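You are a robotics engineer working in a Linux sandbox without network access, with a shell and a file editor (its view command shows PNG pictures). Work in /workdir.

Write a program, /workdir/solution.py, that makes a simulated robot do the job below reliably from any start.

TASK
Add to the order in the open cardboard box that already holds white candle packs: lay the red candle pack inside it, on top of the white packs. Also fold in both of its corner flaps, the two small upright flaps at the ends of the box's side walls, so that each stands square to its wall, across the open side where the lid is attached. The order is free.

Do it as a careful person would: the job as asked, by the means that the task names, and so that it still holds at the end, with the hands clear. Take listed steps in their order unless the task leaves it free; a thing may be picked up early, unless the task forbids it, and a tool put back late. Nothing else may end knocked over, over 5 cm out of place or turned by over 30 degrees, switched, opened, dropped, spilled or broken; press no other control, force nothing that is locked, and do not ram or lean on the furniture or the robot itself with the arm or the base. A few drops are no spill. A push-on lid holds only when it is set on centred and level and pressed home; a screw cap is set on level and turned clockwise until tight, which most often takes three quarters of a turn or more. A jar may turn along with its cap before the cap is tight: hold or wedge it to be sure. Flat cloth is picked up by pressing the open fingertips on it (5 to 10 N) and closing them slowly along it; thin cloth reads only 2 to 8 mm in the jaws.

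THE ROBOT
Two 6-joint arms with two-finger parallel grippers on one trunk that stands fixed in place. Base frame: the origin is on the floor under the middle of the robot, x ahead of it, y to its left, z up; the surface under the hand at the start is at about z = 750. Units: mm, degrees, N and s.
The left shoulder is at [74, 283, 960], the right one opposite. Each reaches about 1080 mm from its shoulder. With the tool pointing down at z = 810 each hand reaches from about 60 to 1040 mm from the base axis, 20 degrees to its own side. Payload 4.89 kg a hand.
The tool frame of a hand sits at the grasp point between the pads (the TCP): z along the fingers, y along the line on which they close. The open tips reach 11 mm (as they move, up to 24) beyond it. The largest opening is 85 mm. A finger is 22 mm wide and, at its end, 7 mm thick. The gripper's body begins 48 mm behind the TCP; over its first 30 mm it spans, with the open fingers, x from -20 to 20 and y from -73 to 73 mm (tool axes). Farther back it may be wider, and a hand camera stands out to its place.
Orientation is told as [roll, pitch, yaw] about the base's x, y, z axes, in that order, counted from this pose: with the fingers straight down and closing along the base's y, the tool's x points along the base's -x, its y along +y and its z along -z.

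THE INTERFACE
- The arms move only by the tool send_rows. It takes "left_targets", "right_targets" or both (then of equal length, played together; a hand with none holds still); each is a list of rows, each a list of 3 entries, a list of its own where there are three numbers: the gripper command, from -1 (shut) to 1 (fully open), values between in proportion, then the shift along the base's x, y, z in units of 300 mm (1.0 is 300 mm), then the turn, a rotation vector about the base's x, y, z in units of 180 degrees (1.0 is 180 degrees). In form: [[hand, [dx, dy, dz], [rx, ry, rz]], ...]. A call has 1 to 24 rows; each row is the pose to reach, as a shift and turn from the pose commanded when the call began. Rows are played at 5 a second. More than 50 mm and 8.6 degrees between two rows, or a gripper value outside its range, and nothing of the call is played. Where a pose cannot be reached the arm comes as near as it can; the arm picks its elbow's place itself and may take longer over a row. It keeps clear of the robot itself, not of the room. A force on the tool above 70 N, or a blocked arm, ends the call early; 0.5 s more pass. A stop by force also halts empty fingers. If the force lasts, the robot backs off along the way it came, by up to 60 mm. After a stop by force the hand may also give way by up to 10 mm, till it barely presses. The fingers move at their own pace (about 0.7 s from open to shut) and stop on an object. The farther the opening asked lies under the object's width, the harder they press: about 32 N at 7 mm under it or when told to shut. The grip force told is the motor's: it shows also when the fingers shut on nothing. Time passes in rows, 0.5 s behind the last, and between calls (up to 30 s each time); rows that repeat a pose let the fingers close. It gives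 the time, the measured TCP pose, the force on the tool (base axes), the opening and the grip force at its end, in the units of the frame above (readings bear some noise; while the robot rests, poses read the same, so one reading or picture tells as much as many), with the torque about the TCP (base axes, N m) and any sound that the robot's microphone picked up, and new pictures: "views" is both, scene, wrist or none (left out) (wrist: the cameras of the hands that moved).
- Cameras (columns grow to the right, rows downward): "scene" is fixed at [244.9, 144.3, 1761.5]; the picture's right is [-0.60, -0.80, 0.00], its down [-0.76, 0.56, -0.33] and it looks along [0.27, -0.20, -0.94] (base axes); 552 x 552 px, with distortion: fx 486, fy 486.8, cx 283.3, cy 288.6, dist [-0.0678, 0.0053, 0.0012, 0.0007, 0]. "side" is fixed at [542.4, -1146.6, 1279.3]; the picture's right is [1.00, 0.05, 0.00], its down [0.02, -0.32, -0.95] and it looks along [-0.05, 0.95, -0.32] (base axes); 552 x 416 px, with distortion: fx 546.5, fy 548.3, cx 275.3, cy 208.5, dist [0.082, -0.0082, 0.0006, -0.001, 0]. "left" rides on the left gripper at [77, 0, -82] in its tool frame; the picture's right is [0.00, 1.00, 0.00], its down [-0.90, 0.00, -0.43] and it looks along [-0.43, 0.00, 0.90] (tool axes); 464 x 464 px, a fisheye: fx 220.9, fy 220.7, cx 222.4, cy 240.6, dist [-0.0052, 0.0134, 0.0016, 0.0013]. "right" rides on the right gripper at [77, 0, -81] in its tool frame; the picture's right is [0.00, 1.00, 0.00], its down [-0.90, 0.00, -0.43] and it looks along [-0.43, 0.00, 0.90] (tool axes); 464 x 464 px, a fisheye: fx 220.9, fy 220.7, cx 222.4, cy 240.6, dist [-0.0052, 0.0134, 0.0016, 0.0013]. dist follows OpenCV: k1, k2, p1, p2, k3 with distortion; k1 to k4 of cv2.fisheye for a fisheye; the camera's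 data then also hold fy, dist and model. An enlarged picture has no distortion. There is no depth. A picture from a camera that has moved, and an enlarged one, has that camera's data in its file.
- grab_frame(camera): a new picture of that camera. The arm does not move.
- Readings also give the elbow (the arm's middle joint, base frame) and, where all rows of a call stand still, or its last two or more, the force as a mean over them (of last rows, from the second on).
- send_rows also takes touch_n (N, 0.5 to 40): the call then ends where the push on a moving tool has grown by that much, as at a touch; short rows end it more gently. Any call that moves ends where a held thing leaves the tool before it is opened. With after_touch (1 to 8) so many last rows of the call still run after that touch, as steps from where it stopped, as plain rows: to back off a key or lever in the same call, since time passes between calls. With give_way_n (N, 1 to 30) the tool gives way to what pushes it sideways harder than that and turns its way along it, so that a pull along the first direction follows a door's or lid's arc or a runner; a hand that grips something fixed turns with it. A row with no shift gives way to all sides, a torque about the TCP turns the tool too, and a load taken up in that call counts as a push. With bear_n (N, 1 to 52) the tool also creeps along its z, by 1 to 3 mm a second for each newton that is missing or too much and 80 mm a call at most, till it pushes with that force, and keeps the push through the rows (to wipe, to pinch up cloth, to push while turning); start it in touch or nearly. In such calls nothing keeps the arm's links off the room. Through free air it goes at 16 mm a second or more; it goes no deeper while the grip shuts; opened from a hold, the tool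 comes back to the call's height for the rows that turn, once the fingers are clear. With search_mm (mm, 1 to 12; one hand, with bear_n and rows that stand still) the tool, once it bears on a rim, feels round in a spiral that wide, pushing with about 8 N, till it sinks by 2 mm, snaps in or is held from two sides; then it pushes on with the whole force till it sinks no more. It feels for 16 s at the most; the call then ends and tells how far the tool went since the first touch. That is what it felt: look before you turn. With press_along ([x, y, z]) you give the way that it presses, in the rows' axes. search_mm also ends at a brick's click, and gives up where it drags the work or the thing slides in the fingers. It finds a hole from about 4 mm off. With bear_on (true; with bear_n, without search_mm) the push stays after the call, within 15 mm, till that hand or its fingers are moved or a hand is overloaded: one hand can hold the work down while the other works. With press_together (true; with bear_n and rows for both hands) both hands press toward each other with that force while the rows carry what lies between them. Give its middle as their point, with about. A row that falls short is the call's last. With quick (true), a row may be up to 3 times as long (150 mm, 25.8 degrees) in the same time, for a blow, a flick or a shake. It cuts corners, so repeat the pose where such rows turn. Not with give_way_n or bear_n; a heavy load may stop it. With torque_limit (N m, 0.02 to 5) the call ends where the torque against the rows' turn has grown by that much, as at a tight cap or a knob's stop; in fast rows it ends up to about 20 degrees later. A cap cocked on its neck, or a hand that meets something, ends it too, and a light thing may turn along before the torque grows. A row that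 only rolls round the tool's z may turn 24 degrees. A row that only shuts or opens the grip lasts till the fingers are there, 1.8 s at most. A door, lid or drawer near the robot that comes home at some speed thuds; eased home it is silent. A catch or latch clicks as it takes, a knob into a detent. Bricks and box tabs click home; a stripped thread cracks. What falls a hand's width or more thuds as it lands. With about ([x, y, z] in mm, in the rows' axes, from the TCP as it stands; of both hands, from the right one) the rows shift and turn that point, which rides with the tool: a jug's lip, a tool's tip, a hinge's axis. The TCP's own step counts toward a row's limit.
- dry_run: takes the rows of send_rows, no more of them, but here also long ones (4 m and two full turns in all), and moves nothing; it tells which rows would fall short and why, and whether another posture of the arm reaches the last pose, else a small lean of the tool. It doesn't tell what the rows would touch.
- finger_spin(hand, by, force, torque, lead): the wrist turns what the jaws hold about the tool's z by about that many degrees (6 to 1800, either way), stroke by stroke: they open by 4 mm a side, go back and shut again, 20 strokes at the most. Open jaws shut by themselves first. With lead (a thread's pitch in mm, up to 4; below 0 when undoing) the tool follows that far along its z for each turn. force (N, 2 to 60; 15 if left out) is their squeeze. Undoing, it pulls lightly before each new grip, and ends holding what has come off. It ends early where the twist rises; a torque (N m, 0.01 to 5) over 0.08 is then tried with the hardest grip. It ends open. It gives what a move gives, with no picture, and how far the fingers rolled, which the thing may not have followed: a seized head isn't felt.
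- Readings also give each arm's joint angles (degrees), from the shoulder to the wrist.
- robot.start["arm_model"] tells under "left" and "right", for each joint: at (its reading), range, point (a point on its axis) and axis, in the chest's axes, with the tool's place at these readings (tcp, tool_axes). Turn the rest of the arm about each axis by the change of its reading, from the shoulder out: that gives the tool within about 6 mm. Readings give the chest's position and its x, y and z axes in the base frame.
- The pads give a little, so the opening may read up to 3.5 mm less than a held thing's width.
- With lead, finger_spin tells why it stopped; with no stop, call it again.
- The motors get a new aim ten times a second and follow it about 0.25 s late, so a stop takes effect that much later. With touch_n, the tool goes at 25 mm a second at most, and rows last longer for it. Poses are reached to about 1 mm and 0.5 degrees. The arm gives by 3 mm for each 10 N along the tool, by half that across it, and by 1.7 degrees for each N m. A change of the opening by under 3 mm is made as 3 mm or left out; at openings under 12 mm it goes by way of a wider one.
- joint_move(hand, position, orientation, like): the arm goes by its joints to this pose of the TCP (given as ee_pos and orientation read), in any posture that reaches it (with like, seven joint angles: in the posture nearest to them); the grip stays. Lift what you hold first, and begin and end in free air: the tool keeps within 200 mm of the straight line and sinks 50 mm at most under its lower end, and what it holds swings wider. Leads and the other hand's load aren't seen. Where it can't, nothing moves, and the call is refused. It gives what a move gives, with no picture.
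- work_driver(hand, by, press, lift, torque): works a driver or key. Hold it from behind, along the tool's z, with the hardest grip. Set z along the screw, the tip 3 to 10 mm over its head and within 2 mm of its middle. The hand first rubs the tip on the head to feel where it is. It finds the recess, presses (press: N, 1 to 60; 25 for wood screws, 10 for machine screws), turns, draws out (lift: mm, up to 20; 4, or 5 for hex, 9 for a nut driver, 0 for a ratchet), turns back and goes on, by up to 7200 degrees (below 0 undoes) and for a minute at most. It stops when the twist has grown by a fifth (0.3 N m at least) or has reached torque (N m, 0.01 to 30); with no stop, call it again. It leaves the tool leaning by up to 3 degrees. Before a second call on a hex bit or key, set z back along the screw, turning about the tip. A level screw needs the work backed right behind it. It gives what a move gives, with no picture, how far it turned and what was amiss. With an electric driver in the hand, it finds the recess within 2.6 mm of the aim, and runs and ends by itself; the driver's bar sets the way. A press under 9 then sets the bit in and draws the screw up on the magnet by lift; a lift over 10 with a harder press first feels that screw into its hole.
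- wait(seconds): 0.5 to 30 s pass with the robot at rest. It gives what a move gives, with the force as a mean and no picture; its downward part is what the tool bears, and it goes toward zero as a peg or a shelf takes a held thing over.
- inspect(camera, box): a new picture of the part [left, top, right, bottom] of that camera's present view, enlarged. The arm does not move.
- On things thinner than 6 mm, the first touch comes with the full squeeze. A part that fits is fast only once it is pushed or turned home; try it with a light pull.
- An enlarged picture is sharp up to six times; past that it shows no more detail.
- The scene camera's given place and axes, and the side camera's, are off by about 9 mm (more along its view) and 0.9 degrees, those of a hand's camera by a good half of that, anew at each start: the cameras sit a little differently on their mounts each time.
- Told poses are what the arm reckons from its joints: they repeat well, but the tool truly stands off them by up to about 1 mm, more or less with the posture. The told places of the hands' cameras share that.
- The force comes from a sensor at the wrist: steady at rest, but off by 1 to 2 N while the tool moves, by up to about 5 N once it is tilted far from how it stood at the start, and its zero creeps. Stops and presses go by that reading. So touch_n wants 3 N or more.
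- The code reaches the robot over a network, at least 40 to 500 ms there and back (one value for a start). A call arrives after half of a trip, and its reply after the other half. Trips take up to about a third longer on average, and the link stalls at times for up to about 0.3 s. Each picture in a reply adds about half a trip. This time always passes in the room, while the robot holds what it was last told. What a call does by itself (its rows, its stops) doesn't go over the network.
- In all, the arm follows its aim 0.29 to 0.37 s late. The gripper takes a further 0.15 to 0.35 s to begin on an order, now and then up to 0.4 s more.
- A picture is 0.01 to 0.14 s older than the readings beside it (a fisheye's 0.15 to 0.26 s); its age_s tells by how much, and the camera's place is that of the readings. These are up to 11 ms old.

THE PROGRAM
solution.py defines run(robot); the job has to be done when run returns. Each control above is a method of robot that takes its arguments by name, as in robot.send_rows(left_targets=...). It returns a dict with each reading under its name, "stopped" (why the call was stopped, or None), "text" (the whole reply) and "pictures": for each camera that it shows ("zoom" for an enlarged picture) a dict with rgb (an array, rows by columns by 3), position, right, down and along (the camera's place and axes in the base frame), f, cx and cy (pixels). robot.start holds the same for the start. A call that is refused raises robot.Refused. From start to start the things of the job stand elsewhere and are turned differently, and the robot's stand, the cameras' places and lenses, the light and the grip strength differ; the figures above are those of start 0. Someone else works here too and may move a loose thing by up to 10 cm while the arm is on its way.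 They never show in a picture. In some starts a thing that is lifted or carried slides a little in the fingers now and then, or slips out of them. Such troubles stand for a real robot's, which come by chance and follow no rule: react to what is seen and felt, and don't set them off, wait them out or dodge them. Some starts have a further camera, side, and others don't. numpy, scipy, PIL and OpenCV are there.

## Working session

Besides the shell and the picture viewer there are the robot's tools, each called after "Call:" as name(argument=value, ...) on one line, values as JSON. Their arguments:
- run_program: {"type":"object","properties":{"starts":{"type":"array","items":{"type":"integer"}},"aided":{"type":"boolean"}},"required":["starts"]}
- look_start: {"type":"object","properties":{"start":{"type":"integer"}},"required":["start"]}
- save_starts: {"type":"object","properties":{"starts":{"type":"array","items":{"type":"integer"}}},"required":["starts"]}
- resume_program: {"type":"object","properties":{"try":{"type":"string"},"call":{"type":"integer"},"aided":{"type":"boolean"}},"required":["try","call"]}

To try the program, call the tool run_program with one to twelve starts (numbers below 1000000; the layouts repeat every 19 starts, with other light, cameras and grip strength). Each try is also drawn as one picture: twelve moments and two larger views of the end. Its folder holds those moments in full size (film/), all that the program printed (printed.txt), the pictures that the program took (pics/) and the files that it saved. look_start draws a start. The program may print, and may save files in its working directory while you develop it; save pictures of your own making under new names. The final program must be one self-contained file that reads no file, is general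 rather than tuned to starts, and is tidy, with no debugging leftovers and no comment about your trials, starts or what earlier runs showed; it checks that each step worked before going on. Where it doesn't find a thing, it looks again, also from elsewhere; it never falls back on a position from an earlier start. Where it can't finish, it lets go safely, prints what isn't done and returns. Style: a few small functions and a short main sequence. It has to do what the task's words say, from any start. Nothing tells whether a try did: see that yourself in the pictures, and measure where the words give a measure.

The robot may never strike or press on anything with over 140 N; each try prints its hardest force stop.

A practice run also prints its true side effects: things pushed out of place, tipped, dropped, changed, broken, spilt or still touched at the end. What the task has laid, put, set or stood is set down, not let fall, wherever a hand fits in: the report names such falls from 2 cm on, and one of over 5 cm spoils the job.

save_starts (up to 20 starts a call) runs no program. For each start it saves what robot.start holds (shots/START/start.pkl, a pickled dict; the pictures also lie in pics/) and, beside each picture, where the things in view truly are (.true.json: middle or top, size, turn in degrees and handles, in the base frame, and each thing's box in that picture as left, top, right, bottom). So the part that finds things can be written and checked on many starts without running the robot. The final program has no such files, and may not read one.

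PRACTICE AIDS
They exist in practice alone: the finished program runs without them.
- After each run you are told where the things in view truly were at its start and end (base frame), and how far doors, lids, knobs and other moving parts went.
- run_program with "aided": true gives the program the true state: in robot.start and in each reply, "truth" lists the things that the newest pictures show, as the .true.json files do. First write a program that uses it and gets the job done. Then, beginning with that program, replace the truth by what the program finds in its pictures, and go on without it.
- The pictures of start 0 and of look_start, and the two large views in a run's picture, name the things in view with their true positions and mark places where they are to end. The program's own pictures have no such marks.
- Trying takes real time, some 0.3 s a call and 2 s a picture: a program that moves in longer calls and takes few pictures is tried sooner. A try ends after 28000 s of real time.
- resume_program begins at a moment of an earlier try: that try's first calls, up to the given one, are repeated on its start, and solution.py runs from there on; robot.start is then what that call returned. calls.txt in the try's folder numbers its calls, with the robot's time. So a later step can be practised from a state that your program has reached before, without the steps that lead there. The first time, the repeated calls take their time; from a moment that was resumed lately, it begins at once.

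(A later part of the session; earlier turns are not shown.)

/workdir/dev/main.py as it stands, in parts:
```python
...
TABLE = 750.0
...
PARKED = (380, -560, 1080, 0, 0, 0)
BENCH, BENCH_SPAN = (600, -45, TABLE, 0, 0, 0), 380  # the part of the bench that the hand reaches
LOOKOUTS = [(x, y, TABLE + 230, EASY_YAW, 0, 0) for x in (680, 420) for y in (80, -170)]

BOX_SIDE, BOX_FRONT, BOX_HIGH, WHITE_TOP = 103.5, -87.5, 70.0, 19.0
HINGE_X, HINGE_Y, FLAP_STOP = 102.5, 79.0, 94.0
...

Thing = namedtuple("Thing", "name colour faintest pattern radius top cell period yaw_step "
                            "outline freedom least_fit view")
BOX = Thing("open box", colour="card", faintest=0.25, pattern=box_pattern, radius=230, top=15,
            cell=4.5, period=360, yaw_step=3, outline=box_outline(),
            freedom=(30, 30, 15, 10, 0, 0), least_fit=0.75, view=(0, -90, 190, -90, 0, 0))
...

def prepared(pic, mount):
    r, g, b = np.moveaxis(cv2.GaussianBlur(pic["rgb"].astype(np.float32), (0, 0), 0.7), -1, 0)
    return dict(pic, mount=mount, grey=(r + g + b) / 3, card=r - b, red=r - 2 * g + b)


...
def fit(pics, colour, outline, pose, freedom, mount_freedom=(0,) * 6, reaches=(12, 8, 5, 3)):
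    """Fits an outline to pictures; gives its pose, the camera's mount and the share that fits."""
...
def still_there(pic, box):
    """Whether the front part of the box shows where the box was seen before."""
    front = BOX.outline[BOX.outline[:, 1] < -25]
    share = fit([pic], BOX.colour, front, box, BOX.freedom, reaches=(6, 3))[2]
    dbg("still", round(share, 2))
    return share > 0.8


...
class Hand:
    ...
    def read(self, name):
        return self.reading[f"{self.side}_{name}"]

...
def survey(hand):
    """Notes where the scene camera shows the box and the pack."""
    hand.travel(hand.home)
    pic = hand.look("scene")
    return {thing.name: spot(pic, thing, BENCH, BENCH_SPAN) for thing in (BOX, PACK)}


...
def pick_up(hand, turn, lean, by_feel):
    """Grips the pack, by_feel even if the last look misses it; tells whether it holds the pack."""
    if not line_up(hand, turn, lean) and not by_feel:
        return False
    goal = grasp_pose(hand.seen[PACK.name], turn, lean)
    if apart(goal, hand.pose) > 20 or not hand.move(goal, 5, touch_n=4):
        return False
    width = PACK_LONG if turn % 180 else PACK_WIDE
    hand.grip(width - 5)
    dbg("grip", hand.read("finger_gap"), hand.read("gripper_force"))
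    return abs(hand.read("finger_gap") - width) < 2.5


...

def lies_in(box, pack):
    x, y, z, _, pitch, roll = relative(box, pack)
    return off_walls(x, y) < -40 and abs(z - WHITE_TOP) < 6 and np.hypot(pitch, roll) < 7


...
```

Call:
run_program(starts=[423,434,436], aided=true)

```text
start 423: the program ran to its end; ended at 180 s after 176 calls; force stops 0; side effects: none; picture: runs/017_start423/film.png
truly, at the start (base frame, mm): candle pack middle [509.0, -302.0, 758.0], turned -145.0 degrees; inside of the open box top [819.0, 67.0, 752.0], turned 0.0 degrees; open box right corner flap middle [898.0, 172.0, 786.0], turned to 42.0 degrees (shut 90.0, open 0.0); open box left corner flap middle [734.0, 176.0, 786.0], turned to 30.0 degrees (shut 90.0, open 0.0); open box left side flap middle [687.0, 297.0, 755.0], turned to 7.0 degrees (shut 90.0, open 0.0); candle pack middle [550.0, 0.0, 758.0], turned -90.0 degrees; open box tuck flap middle [819.0, 411.0, 759.0], turned to 14.0 degrees (shut 90.0, open 0.0); open box lid middle [819.0, 300.0, 751.0], turned to -0.0 degrees (shut 90.0, open 0.0); third blank left front corner flap middle [780.0, -256.0, 755.0], turned to 0.0 degrees (shut 90.0, open 0.0); bottom blank left front corner flap middle [776.0, -256.0, 751.0], turned to 0.0 degrees (shut 90.0, open 0.0); top blank left front corner flap middle [784.0, -255.0, 757.0], turned to 0.0 degrees (shut 90.0, open 0.0); second blank left front corner flap middle [780.0, -253.0, 753.0], turned to 0.0 degrees (shut 90.0, open 0.0); top blank locking flap middle [707.0, -393.0, 757.0], turned to -0.0 degrees (shut 90.0, open 0.0); second blank locking flap middle [703.0, -391.0, 753.0], turned to -0.0 degrees (shut 90.0, open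 0.0); third blank locking flap middle [705.0, -395.0, 755.0], turned to -0.0 degrees (shut 90.0, open 0.0); bottom blank locking flap middle [701.0, -395.0, 751.0], turned to -0.0 degrees (shut 90.0, open 0.0)
truly, at the end (base frame, mm): candle pack middle [820.0, 67.0, 777.0], turned -90.0 degrees; inside of the open box top [819.0, 67.0, 752.0], turned 0.0 degrees; open box right corner flap middle [898.0, 172.0, 786.0], turned to 42.0 degrees (shut 90.0, open 0.0); open box left corner flap middle [734.0, 176.0, 786.0], turned to 30.0 degrees (shut 90.0, open 0.0); open box left side flap middle [687.0, 297.0, 755.0], turned to 7.0 degrees (shut 90.0, open 0.0); open box tuck flap middle [819.0, 411.0, 759.0], turned to 14.0 degrees (shut 90.0, open 0.0); open box lid middle [819.0, 300.0, 751.0], turned to -0.0 degrees (shut 90.0, open 0.0); open box back wall middle [819.0, 184.0, 751.0], turned to 0.0 degrees (shut 90.0, open 0.0); candle pack middle [766.0, 110.0, 760.0], turned 0.0 degrees
truly, parts that move: open box right corner flap turns from 90 (shut) to 0 (open) degrees: 42 at the start, 42 to 42 on the way, 42 at the end; open box left corner flap turns from 90 (shut) to 0 (open) degrees: 30 at the start, 30 to 30 on the way, 30 at the end; open box left side flap turns from 90 (shut) to 0 (open) degrees: 7 at the start, 7 to 7 on the way, 7 at the end; open box tuck flap turns from 90 (shut) to 0 (open) degrees: 14 at the start, 14 to 14 on the way, 14 at the end; open box lid turns from 90 (shut) to 0 (open) degrees: -0 at the start, -0 to -0 on the way, -0 at the end; third blank left front corner flap turns from 90 (shut) to 0 (open) degrees: 0 at the start, 0 to 0 on the way, 0 at the end; bottom blank left front corner flap turns from 90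 (shut) to 0 (open) degrees: 0 at the start, 0 to 0 on the way, 0 at the end; top blank left front corner flap turns from 90 (shut) to 0 (open) degrees: 0 at the start, 0 to 0 on the way, 0 at the end
True

start 434: the program ran to its end; ended at 138 s after 137 calls; force stops 0; side effects: none; picture: runs/017_start434/film.png
truly, at the start (base frame, mm): candle pack middle [458.0, -260.0, 758.0], turned -148.0 degrees; inside of the open box top [819.0, 67.0, 752.0], turned 0.0 degrees; open box right corner flap middle [898.0, 172.0, 786.0], turned to 42.0 degrees (shut 90.0, open 0.0); open box left corner flap middle [734.0, 176.0, 786.0], turned to 30.0 degrees (shut 90.0, open 0.0); candle pack middle [550.0, 0.0, 758.0], turned -90.0 degrees; open box left side flap middle [687.0, 296.0, 755.0], turned to 7.0 degrees (shut 90.0, open 0.0); candle pack middle [763.0, 29.0, 760.0], turned 2.0 degrees; bottom blank left front corner flap middle [776.0, -256.0, 751.0], turned to 0.0 degrees (shut 90.0, open 0.0); third blank left front corner flap middle [780.0, -256.0, 755.0], turned to 0.0 degrees (shut 90.0, open 0.0); top blank left front corner flap middle [784.0, -255.0, 757.0], turned to 0.0 degrees (shut 90.0, open 0.0); second blank left front corner flap middle [780.0, -253.0, 753.0], turned to 0.0 degrees (shut 90.0, open 0.0); open cardboard box middle [819.0, 64.0, 785.0], turned 0.0 degrees; candle pack middle [766.0, 110.0, 760.0], turned 0.0 degrees; open box lid middle [819.0, 299.0, 751.0], turned to -0.0 degrees (shut 90.0, open 0.0); open box back wall middle [819.0, 184.0, 751.0], turned to 0.0 degrees (shut 90.0, open 0.0); open box tuck flap middle [819.0, 411.0, 759.0], turned to 14.0 degrees (shut 90.0, open 0.0)
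truly, at the end (base frame, mm): candle pack middle [819.0, 67.0, 777.0], turned -90.0 degrees; inside of the open box top [819.0, 67.0, 752.0], turned 0.0 degrees; open box right corner flap middle [898.0, 172.0, 786.0], turned to 42.0 degrees (shut 90.0, open 0.0); open box left corner flap middle [734.0, 176.0, 786.0], turned to 30.0 degrees (shut 90.0, open 0.0); open box left side flap middle [687.0, 296.0, 755.0], turned to 7.0 degrees (shut 90.0, open 0.0); candle pack middle [550.0, 0.0, 758.0], turned -90.0 degrees; candle pack middle [766.0, 110.0, 760.0], turned 0.0 degrees; open box lid middle [819.0, 299.0, 751.0], turned to -0.0 degrees (shut 90.0, open 0.0); open box back wall middle [819.0, 184.0, 751.0], turned to 0.0 degrees (shut 90.0, open 0.0); open box tuck flap middle [819.0, 411.0, 759.0], turned to 14.0 degrees (shut 90.0, open 0.0); candle pack middle [763.0, 29.0, 760.0], turned 2.0 degrees
truly, parts that move: open box right corner flap turns from 90 (shut) to 0 (open) degrees: 42 at the start, 42 to 42 on the way, 42 at the end; open box left corner flap turns from 90 (shut) to 0 (open) degrees: 30 at the start, 30 to 30 on the way, 30 at the end; open box left side flap turns from 90 (shut) to 0 (open) degrees: 7 at the start, 7 to 7 on the way, 7 at the end; bottom blank left front corner flap turns from 90 (shut) to 0 (open) degrees: 0 at the start, 0 to 0 on the way, 0 at the end; third blank left front corner flap turns from 90 (shut) to 0 (open) degrees: 0 at the start, 0 to 0 on the way, 0 at the end; top blank left front corner flap turns from 90 (shut) to 0 (open) degrees: 0 at the start, 0 to 0 on the way, 0 at the end; second blank left front corner flap turns from 90 (shut) to 0 (open) degrees: 0 at the start, 0 to 0 on the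 way, 0 at the end; open box lid turns from 90 (shut) to 0 (open) degrees: -0 at the start, -0 to -0 on the way, -0 at the end
True

start 436: the program ran to its end; ended at 194 s after 162 calls; force stops 0; side effects: none; picture: runs/017_start436/film.png
truly, at the start (base frame, mm): candle pack middle [422.0, -167.0, 758.0], turned -62.0 degrees; inside of the open box top [836.0, 185.0, 752.0], turned 3.0 degrees; open box right corner flap middle [910.0, 293.0, 786.0], turned to 42.0 degrees (shut 90.0, open 0.0); open box left corner flap middle [746.0, 290.0, 786.0], turned to 30.0 degrees (shut 90.0, open 0.0); candle pack middle [550.0, 50.0, 758.0], turned -90.0 degrees; open box left side flap middle [693.0, 408.0, 755.0], turned to 7.0 degrees (shut 90.0, open 0.0); third blank left front corner flap middle [780.0, -206.0, 755.0], turned to 0.0 degrees (shut 90.0, open 0.0); top blank left front corner flap middle [784.0, -205.0, 757.0], turned to 0.0 degrees (shut 90.0, open 0.0); bottom blank left front corner flap middle [776.0, -206.0, 751.0], turned to 0.0 degrees (shut 90.0, open 0.0); second blank left front corner flap middle [780.0, -203.0, 753.0], turned to 0.0 degrees (shut 90.0, open 0.0); top blank locking flap middle [707.0, -343.0, 757.0], turned to -0.0 degrees (shut 90.0, open 0.0); second blank locking flap middle [703.0, -341.0, 753.0], turned to -0.0 degrees (shut 90.0, open 0.0); third blank locking flap middle [705.0, -345.0, 755.0], turned to -0.0 degrees (shut 90.0, open 0.0); bottom blank locking flap middle [701.0, -345.0, 751.0], turned to -0.0 degrees (shut 90.0, open 0.0); candle pack middle [781.0, 226.0, 760.0], turned 3.0 degrees
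truly, at the end (base frame, mm): candle pack middle [837.0, 185.0, 777.0], turned -87.0 degrees; inside of the open box top [836.0, 185.0, 752.0], turned 3.0 degrees; open box right corner flap middle [910.0, 293.0, 786.0], turned to 42.0 degrees (shut 90.0, open 0.0); open box left corner flap middle [746.0, 290.0, 786.0], turned to 30.0 degrees (shut 90.0, open 0.0); open box left side flap middle [693.0, 408.0, 755.0], turned to 7.0 degrees (shut 90.0, open 0.0); candle pack middle [550.0, 50.0, 758.0], turned -90.0 degrees; candle pack middle [781.0, 226.0, 760.0], turned 3.0 degrees
truly, parts that move: open box right corner flap turns from 90 (shut) to 0 (open) degrees: 42 at the start, 42 to 42 on the way, 42 at the end; open box left corner flap turns from 90 (shut) to 0 (open) degrees: 30 at the start, 30 to 30 on the way, 30 at the end; open box left side flap turns from 90 (shut) to 0 (open) degrees: 7 at the start, 7 to 7 on the way, 7 at the end; third blank left front corner flap turns from 90 (shut) to 0 (open) degrees: 0 at the start, 0 to 0 on the way, 0 at the end; top blank left front corner flap turns from 90 (shut) to 0 (open) degrees: 0 at the start, 0 to 0 on the way, 0 at the end; bottom blank left front corner flap turns from 90 (shut) to 0 (open) degrees: 0 at the start, 0 to 0 on the way, 0 at the end; second blank left front corner flap turns from 90 (shut) to 0 (open) degrees: 0 at the start, 0 to 0 on the way, 0 at the end; top blank locking flap turns from 90 (shut) to 0 (open) degrees: -0 at the start, -0 to -0 on the way, -0 at the end
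True
```

```bash
cd /workdir && for s in 423 434 436; do echo "== $s"; grep -v "^spot" runs/017_start$s/dbg.txt | cut -c1-190; done
```

```text
== 423
stop None [826.7 -43.2 945.3 -86.9  -0.2   0.1] [834.  -58.5 940.  -90.    0.    0. ] 85.1
locate open box [816.1  71.  740.4  -0.2   0.    0. ] 1.0
calib [818.9  67.2 750.   -0.2   0.    0. ] [-2.3 -7.6  6.9  0.  -0.1  0.1] 0.92
locate red candle pack [ 508.3 -302.1  749.4   35.6    0.6    0.3] 0.98
reach 0 [918.75, 981.25, 1031.25]
reach 45 [912.5, 962.5, 1000.0]
reach -45 [918.75, 962.5, 1000.0]
locate red candle pack [ 508.9 -302.1  750.3   35.6   -0.5   -0. ] 0.94
locate red candle pack [ 447.5 -280.2  749.7   35.3    0.3    0.5] 0.86
off [-60.8  21.6 -32.2  -0.3   0.1   0.1] -180 -30
locate red candle pack [ 447.1 -280.5  749.1   35.5    0.4    0.1] 0.94
locate red candle pack [ 448.2 -280.2  750.1   35.8   -0.2   -0.1] 0.99
off [  1.    0.3 -30.8   0.3   0.3   0.1] -180 -30
grip 75.3 26.9
FAR 1003.75 [ 592. -431.  860.  -31.  -30.    0.]
stop stopped in row 14 (left hand): the force on the tool changed b [ 592.  -431.1  773.9  -31.1  -29.9    0.2] [ 592.4 -431.   759.3  -31.2  -30.     0.2] 75.3
down [ 592.  -431.1  773.9  -31.1  -29.9    0.2] 770.0 75.3
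stop None [ 565.  -334.7  894.7  -37.4   -0.1   -0.1] [ 553.8 -423.4  870.   -42.     0.     0. ] 85.1
locate red candle pack [ 591.6 -432.   749.3  -30.7    0.1   -0.6] 0.99
locate red candle pack [ 592.1 -431.2  749.9  -31.1    0.3   -0.5] 0.96
off [  0.6   0.5 -31.6  -0.5   0.1   0.1] 0 -30
grip 75.3 26.2
stop stopped in row 4 (left hand): the held thing left the tool; th [ 592.4 -431.2  860.6  -31.2  -30.1    0.1] [ 592.6 -431.5  860.   -31.1  -30.1   -0.1] 70.3
down [ 592.4 -431.2  860.6  -31.2  -30.1    0.1] 786.0 70.3
stop None [ 591.5 -429.5  864.3  -31.1  -24.3   -0.1] [ 592.3 -431.3  879.5  -31.2    0.     0. ] 85.1
locate red candle pack [ 594.  -425.2  749.6  -19.6    0.2   -0.4] 0.99
locate red candle pack [ 594.1 -424.9  750.   -19.6    0.2   -0.2] 0.99
off [  0.    0.2 -32.2  -0.2   0.   -0.1] 0 -30
grip 75.3 26.1
stop stopped in row 4 (left hand): the held thing left the tool; th [ 594.5 -425.5  859.9  -19.6  -30.    -0.1] [ 594.1 -425.   860.   -19.6  -30.    -0.1] 67.5
down [ 594.5 -425.5  859.9  -19.6  -30.    -0.1] 786.0 67.5
stop None [ 593.6 -423.6  862.2  -19.5  -26.7   -0.4] [ 594.5 -425.4  879.5  -19.6    0.     0. ] 85.1
locate red candle pack [ 586.1 -423.3  749.1  -19.7   -0.2   -0.4] 0.99
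locate red candle pack [ 585.7 -423.1  749.8  -19.6    0.3   -0.1] 0.99
off [ -0.8  -0.1 -31.5   0.    0.3   0.1] 0 -30
grip 75.3 26.5
still 0.83
stop stopped in row 13 (left hand): the force on the tool changed b [819.5  67.4 789.9 -90.  -30.   -0.2] [819.8  67.3 774.3 -89.9 -30.1  -0.3] 75.3
down [819.5  67.4 789.9 -90.  -30.   -0.2] 786.0 75.3
locate red candle pack [819.3  66.7 768.6 -90.    1.3  -0.2] 0.99
== 434
locate open box [816.9  56.9 741.8   0.1   0.    0. ] 1.0
calib [818.6  66.  750.   -0.1   0.    0. ] [-1.1  4.  11.2 -0.2 -0.1 -0.2] 0.96
locate red candle pack [ 456.6 -261.   749.6   31.9    0.4   -0. ] 0.98
reach 0 [918.75, 981.25, 1031.25]
reach 45 [912.5, 962.5, 1000.0]
reach -45 [912.5, 962.5, 1000.0]
locate red candle pack [ 456.5 -261.   749.7   31.8    0.4    0.4] 0.97
locate red candle pack [ 444.4 -314.7  750.3   32.1   -0.2   -0.1] 0.85
off [-12.2 -53.5 -30.6   0.2   0.1  -0.1] -180 -30
locate red candle pack [ 444.  -315.1  749.8   32.3    0.1    0.1] 0.95
locate red candle pack [ 444.5 -315.   750.5   32.4   -0.2    0.1] 0.97
off [  0.7   0.1 -30.8  -0.2   0.2   0.4] -180 -30
grip 75.2 19.1
FAR 1016.25 [ 599. -442.  860.  -52.  -30.    0.]
stop stopped in row 15 (left hand): the force on the tool changed b [ 599.2 -441.9  771.6  -52.6  -29.9    0.1] [ 599.  -441.6  759.3  -52.5  -29.8    0. ] 75.2
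down [ 599.2 -441.9  771.6  -52.6  -29.9    0.1] 770.0 75.2
stop None [ 558.4 -341.6  883.9  -43.2   -0.3    0. ] [ 562.6 -410.2  870.   -48.     0.     0. ] 85.2
locate red candle pack [ 598.5 -441.2  750.   -52.7    0.    -0.8] 0.99
locate red candle pack [ 599.3 -440.9  750.1  -52.5    0.2   -0.4] 0.97
off [  0.    0.5 -31.6   0.3   0.1   0.3] 0 -30
grip 75.2 19.8
still 0.88
stop stopped in row 13 (left hand): the force on the tool changed b [818.2  65.3 789.4 -90.5 -30.1   0.2] [819.1  65.6 774.3 -90.3 -30.   -0.2] 75.2
down [818.2  65.3 789.4 -90.5 -30.1   0.2] 786.0 75.2
locate red candle pack [818.2  66.  768.9 -90.    1.3  -0.2] 0.99
== 436
locate open box [830.7 191.  743.9   2.6   0.    0. ] 1.0
calib [836.4 185.6 750.    3.    0.    0. ] [-4.6 -7.   3.2  0.1 -0.2  0.2] 0.92
locate red candle pack [ 422.5 -167.1  749.7  -60.9   -1.     0.7] 1.0
reach 0 [912.5, 981.25, 1031.25]
reach 45 [912.5, 962.5, 1000.0]
reach -45 [912.5, 962.5, 1000.0]
locate red candle pack [ 422.6 -166.6  749.9  -60.9   -0.5    0.2] 0.98
locate red candle pack [ 422.6 -166.5  749.7  -61.    -0.1   -0.3] 0.97
off [  0.3  -0.  -31.9  -0.   -0.2  -0.1] 0 -30
grip 75.7 19.3
FAR 1010.0 [ 595. -437.  860.  -39.  -30.    0.]
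stop stopped in row 4 (left hand): the held thing left the tool; th [ 422.3 -166.8  860.3  -60.8  -30.3   -0.3] [ 422.  -166.7  860.   -60.9  -30.4   -0.2] 65.2
locate red candle pack [ 418.4 -170.7  750.1  -59.3   -0.5   -0. ] 0.97
locate red candle pack [ 418.4 -170.3  749.4  -59.5   -0.1   -0.5] 0.95
off [  0.6   0.1 -32.5  -0.2   0.1  -0.1] 0 -30
grip 75.1 19.1
FAR 1003.75 [ 592. -431.  860.  -29.  -30.    0.]
stop stopped in row 12 (left hand): the force on the tool changed b [ 592.5 -430.9  776.   -29.7  -30.2    0.1] [ 592.5 -431.2  759.3  -29.8  -30.3    0.2] 75.1
down [ 592.5 -430.9  776.   -29.7  -30.2    0.1] 770.0 75.1
stop None [ 543.5 -349.9  890.   -21.5   -0.1   -0.1] [ 549.4 -421.2  870.   -24.     0.     0. ] 85.3
locate red candle pack [ 591.4 -429.8  750.3  -29.2   -0.2   -0.8] 0.99
locate red candle pack [ 593.5 -379.2  750.   -28.7    0.3   -0. ] 0.98
off [  2.3  50.5 -33.    0.5   0.4   0. ] 0 -30
stop None [ 591.4 -409.2  864.   -29.1  -19.2   -0.4] [ 593.5 -379.2  870.   -28.7    0.     0. ] 85.3
locate red candle pack [ 593.7 -379.6  749.4  -28.9   -0.2   -0.4] 0.99
locate red candle pack [ 593.9 -379.3  750.1  -28.9    0.1   -0.3] 1.0
off [ -0.5   0.9 -31.2   0.3  -0.1   0.2] 0 -15
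grip 75.1 19.1
still 0.97
stop stopped in row 15 (left hand): the force on the tool changed b [837.1 185.6 787.7 -87.1 -15.    0.1] [836.3 185.7 775.4 -87.  -15.    0. ] 75.1
down [837.1 185.6 787.7 -87.1 -15.    0.1] 786.0 75.1
locate red candle pack [837.1 185.9 768.7 -86.6   1.2  -0.5] 0.99
```

View /workdir/runs/017_start434/film.png

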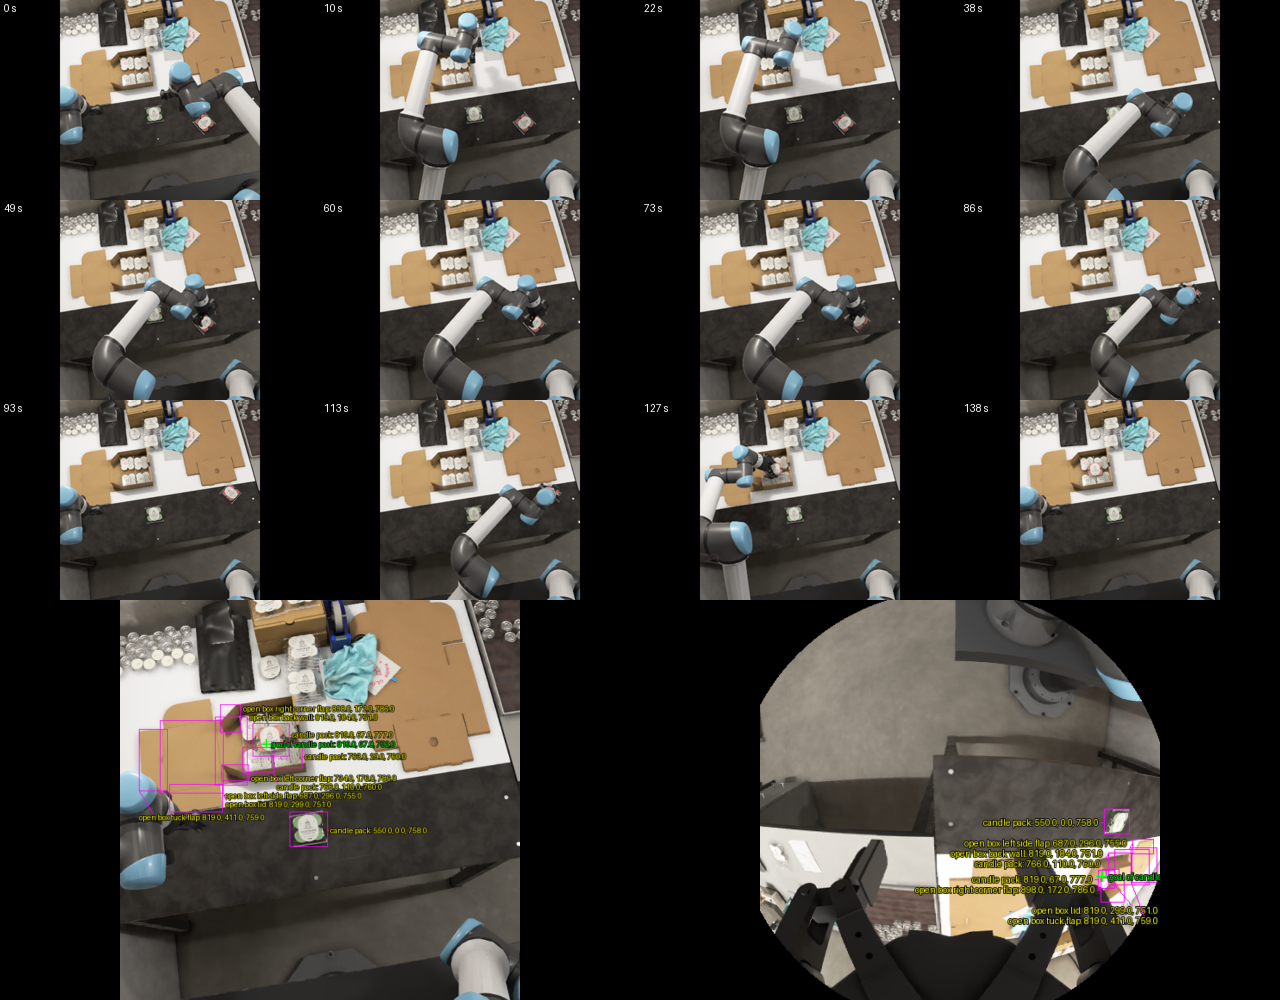

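```bash
cd /workdir && grep -v '^\s*dbg(' dev/main.py > dev/final.py && python3 - <<'E'
s=open('dev/final.py').read()
def rep(a,b):
    global s
    assert s.count(a)==1,(a,s.count(a))
    s=s.replace(a,b)
rep('''    share = fit([pic], BOX.colour, front, box, BOX.freedom, reaches=(6, 3))[2]
    return share > 0.8
''','''    _, _, share = fit([pic], BOX.colour, front, box, BOX.freedom, reaches=(6, 3))
    return share > 0.8
''')
rep('''BENCH, BENCH_SPAN = (600, -45, TABLE, 0, 0, 0), 380  # the part of the bench that the hand reaches
''','''BENCH, BENCH_SPAN = (600, -45, TABLE, 0, 0, 0), 380  # the part of the bench that is searched
''')
rep('''BOX_SIDE, BOX_FRONT, BOX_HIGH, WHITE_TOP =''','''# Sizes of the things.
BOX_SIDE, BOX_FRONT, BOX_HIGH, WHITE_TOP =''')
rep('''Thing = namedtuple(''','''# The pattern, of that radius and at height top, is searched in steps of cell and yaw_step over the
# period of its symmetry. The outline is then fitted, within freedom, in a picture taken from view.
Thing = namedtuple(''')
rep('''def prepared(pic, mount):
''','''def prepared(pic, mount):
    """The picture with its brightness and with how much it looks like card and like red wax."""
''')
rep('''    """Notes where the scene camera shows the box and the pack."""''','''    """Where the scene camera shows the box and the pack, with the hand out of its way."""''')
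rep('''def lies_in(box, pack):
''','''def lies_in(box, pack):
    """Whether the pack lies flat on the white packs, clear of the box's walls."""
''')
rep('''    """Grips the pack, by_feel even if the last look misses it; tells whether it holds the pack."""''',
    '''    """Grips the pack, by feel if the closest look may miss it; tells whether it holds the pack."""''')
open('dev/final.py','w').write(s)
E
cp dev/final.py solution.py && python3 -c "import solution" && awk 'length>100{print FILENAME": "FNR}' solution.py; grep -nE "dbg|open\(|pickle|truth" solution.py; wc -l solution.py; md5sum solution.py; sed -n 1,40p solution.py; tail -32 solution.py
```

```text
555 solution.py
7e168b7e1ca2b2b7b08bcba3722f7732  solution.py
"""Lays the red candle pack on the white packs in the open box and folds in its corner flaps.

A pose is [x, y, z, yaw, pitch, roll] in mm and degrees. The box's frame lies under the middle of
its floor, with y toward the lid; the pack's lies under its middle, with y along its label.
"""
from collections import namedtuple

import cv2
import numpy as np
from scipy.ndimage import map_coordinates
from scipy.optimize import least_squares
from scipy.spatial.transform import Rotation

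OPEN, SHUT = 85.0, 0.0
TABLE = 750.0
CLEAR = TABLE + 110  # at this height the hand carries the pack over the box's rim
EASY_YAW = -60  # the hand has most room to turn about this yaw
LEANS = (0, -15, 15, -30)  # pitches of the hand for gripping; leaning outward, it reaches farther
PARKED = (380, -560, 1080, 0, 0, 0)
BENCH, BENCH_SPAN = (600, -45, TABLE, 0, 0, 0), 380  # the part of the bench that is searched
LOOKOUTS = [(x, y, TABLE + 230, EASY_YAW, 0, 0) for x in (680, 420) for y in (80, -170)]

# Sizes of the things.
BOX_SIDE, BOX_FRONT, BOX_HIGH, WHITE_TOP = 103.5, -87.5, 70.0, 19.0
HINGE_X, HINGE_Y, FLAP_STOP = 102.5, 79.0, 94.0
OUTSIDE_FLAP, INSIDE_FLAP = 11.5, 13.5  # how far the TCP is from a flap that the fingers touch
FLAPS = {"left": -1, "right": 1}
PACK_LONG, PACK_WIDE, PACK_HIGH = 80.0, 75.0, 17.0
CANDLE_X, CANDLE_Y, CANDLE_RADIUS, LABEL_RADIUS, LABEL_STRETCH = 20.0, 18.8, 18.0, 27.3, 10.7

# In the box's frame: poses of the hand for looking, and those of a pack caught on the front wall.
FLAP_VIEW = (0, 65, 155, -90, 0, 0)
MOUNT_VIEWS = [(0, -40, 190, -90, 0, 0), (15, 10, 175, -20, 0, 0),
               (0, 0, 150, -90, 25, 0), (-15, 10, 175, -160, 0, 0)]
PERCHES = [(0, -82, BOX_HIGH, -90, 0, 0), (0, -45, 40, -90, -35, 0)]


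class Trouble(Exception):
    """A step that could not be done."""

        crooked = crooked_flaps(hand)
        if not crooked:
            return
    raise Trouble(" and ".join(f"the {name} corner flap is not square" for name in crooked))


# The job

def done(step, hand, goal):
    """Does a step; if it fails, says which goal is missed and puts back what the hand holds."""
    try:
        step(hand)
    except (Trouble, hand.robot.Refused) as trouble:
        print(f"Not done: {goal} ({trouble})")
        if hand.holding:
            rest = hand.gripped_at
            hand.travel(at_height(rest, CLEAR))
            set_down(hand, rest[2])
        return False
    return True


def run(robot):
    Hand(robot, "right").travel(PARKED)
    hand = Hand(robot, "left")
    hand.seen = survey(hand)
    if done(calibrate, hand, "laying the red pack and folding the corner flaps"):
        laid = done(lay_pack, hand, "laying the red pack")
        folded = done(fold_flaps, hand, "folding the corner flaps")
        if laid and done(lay_pack, hand, "keeping the red pack in place") and folded:
            print("The red pack lies on the white packs and both corner flaps stand square.")
    hand.travel(hand.home)
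```

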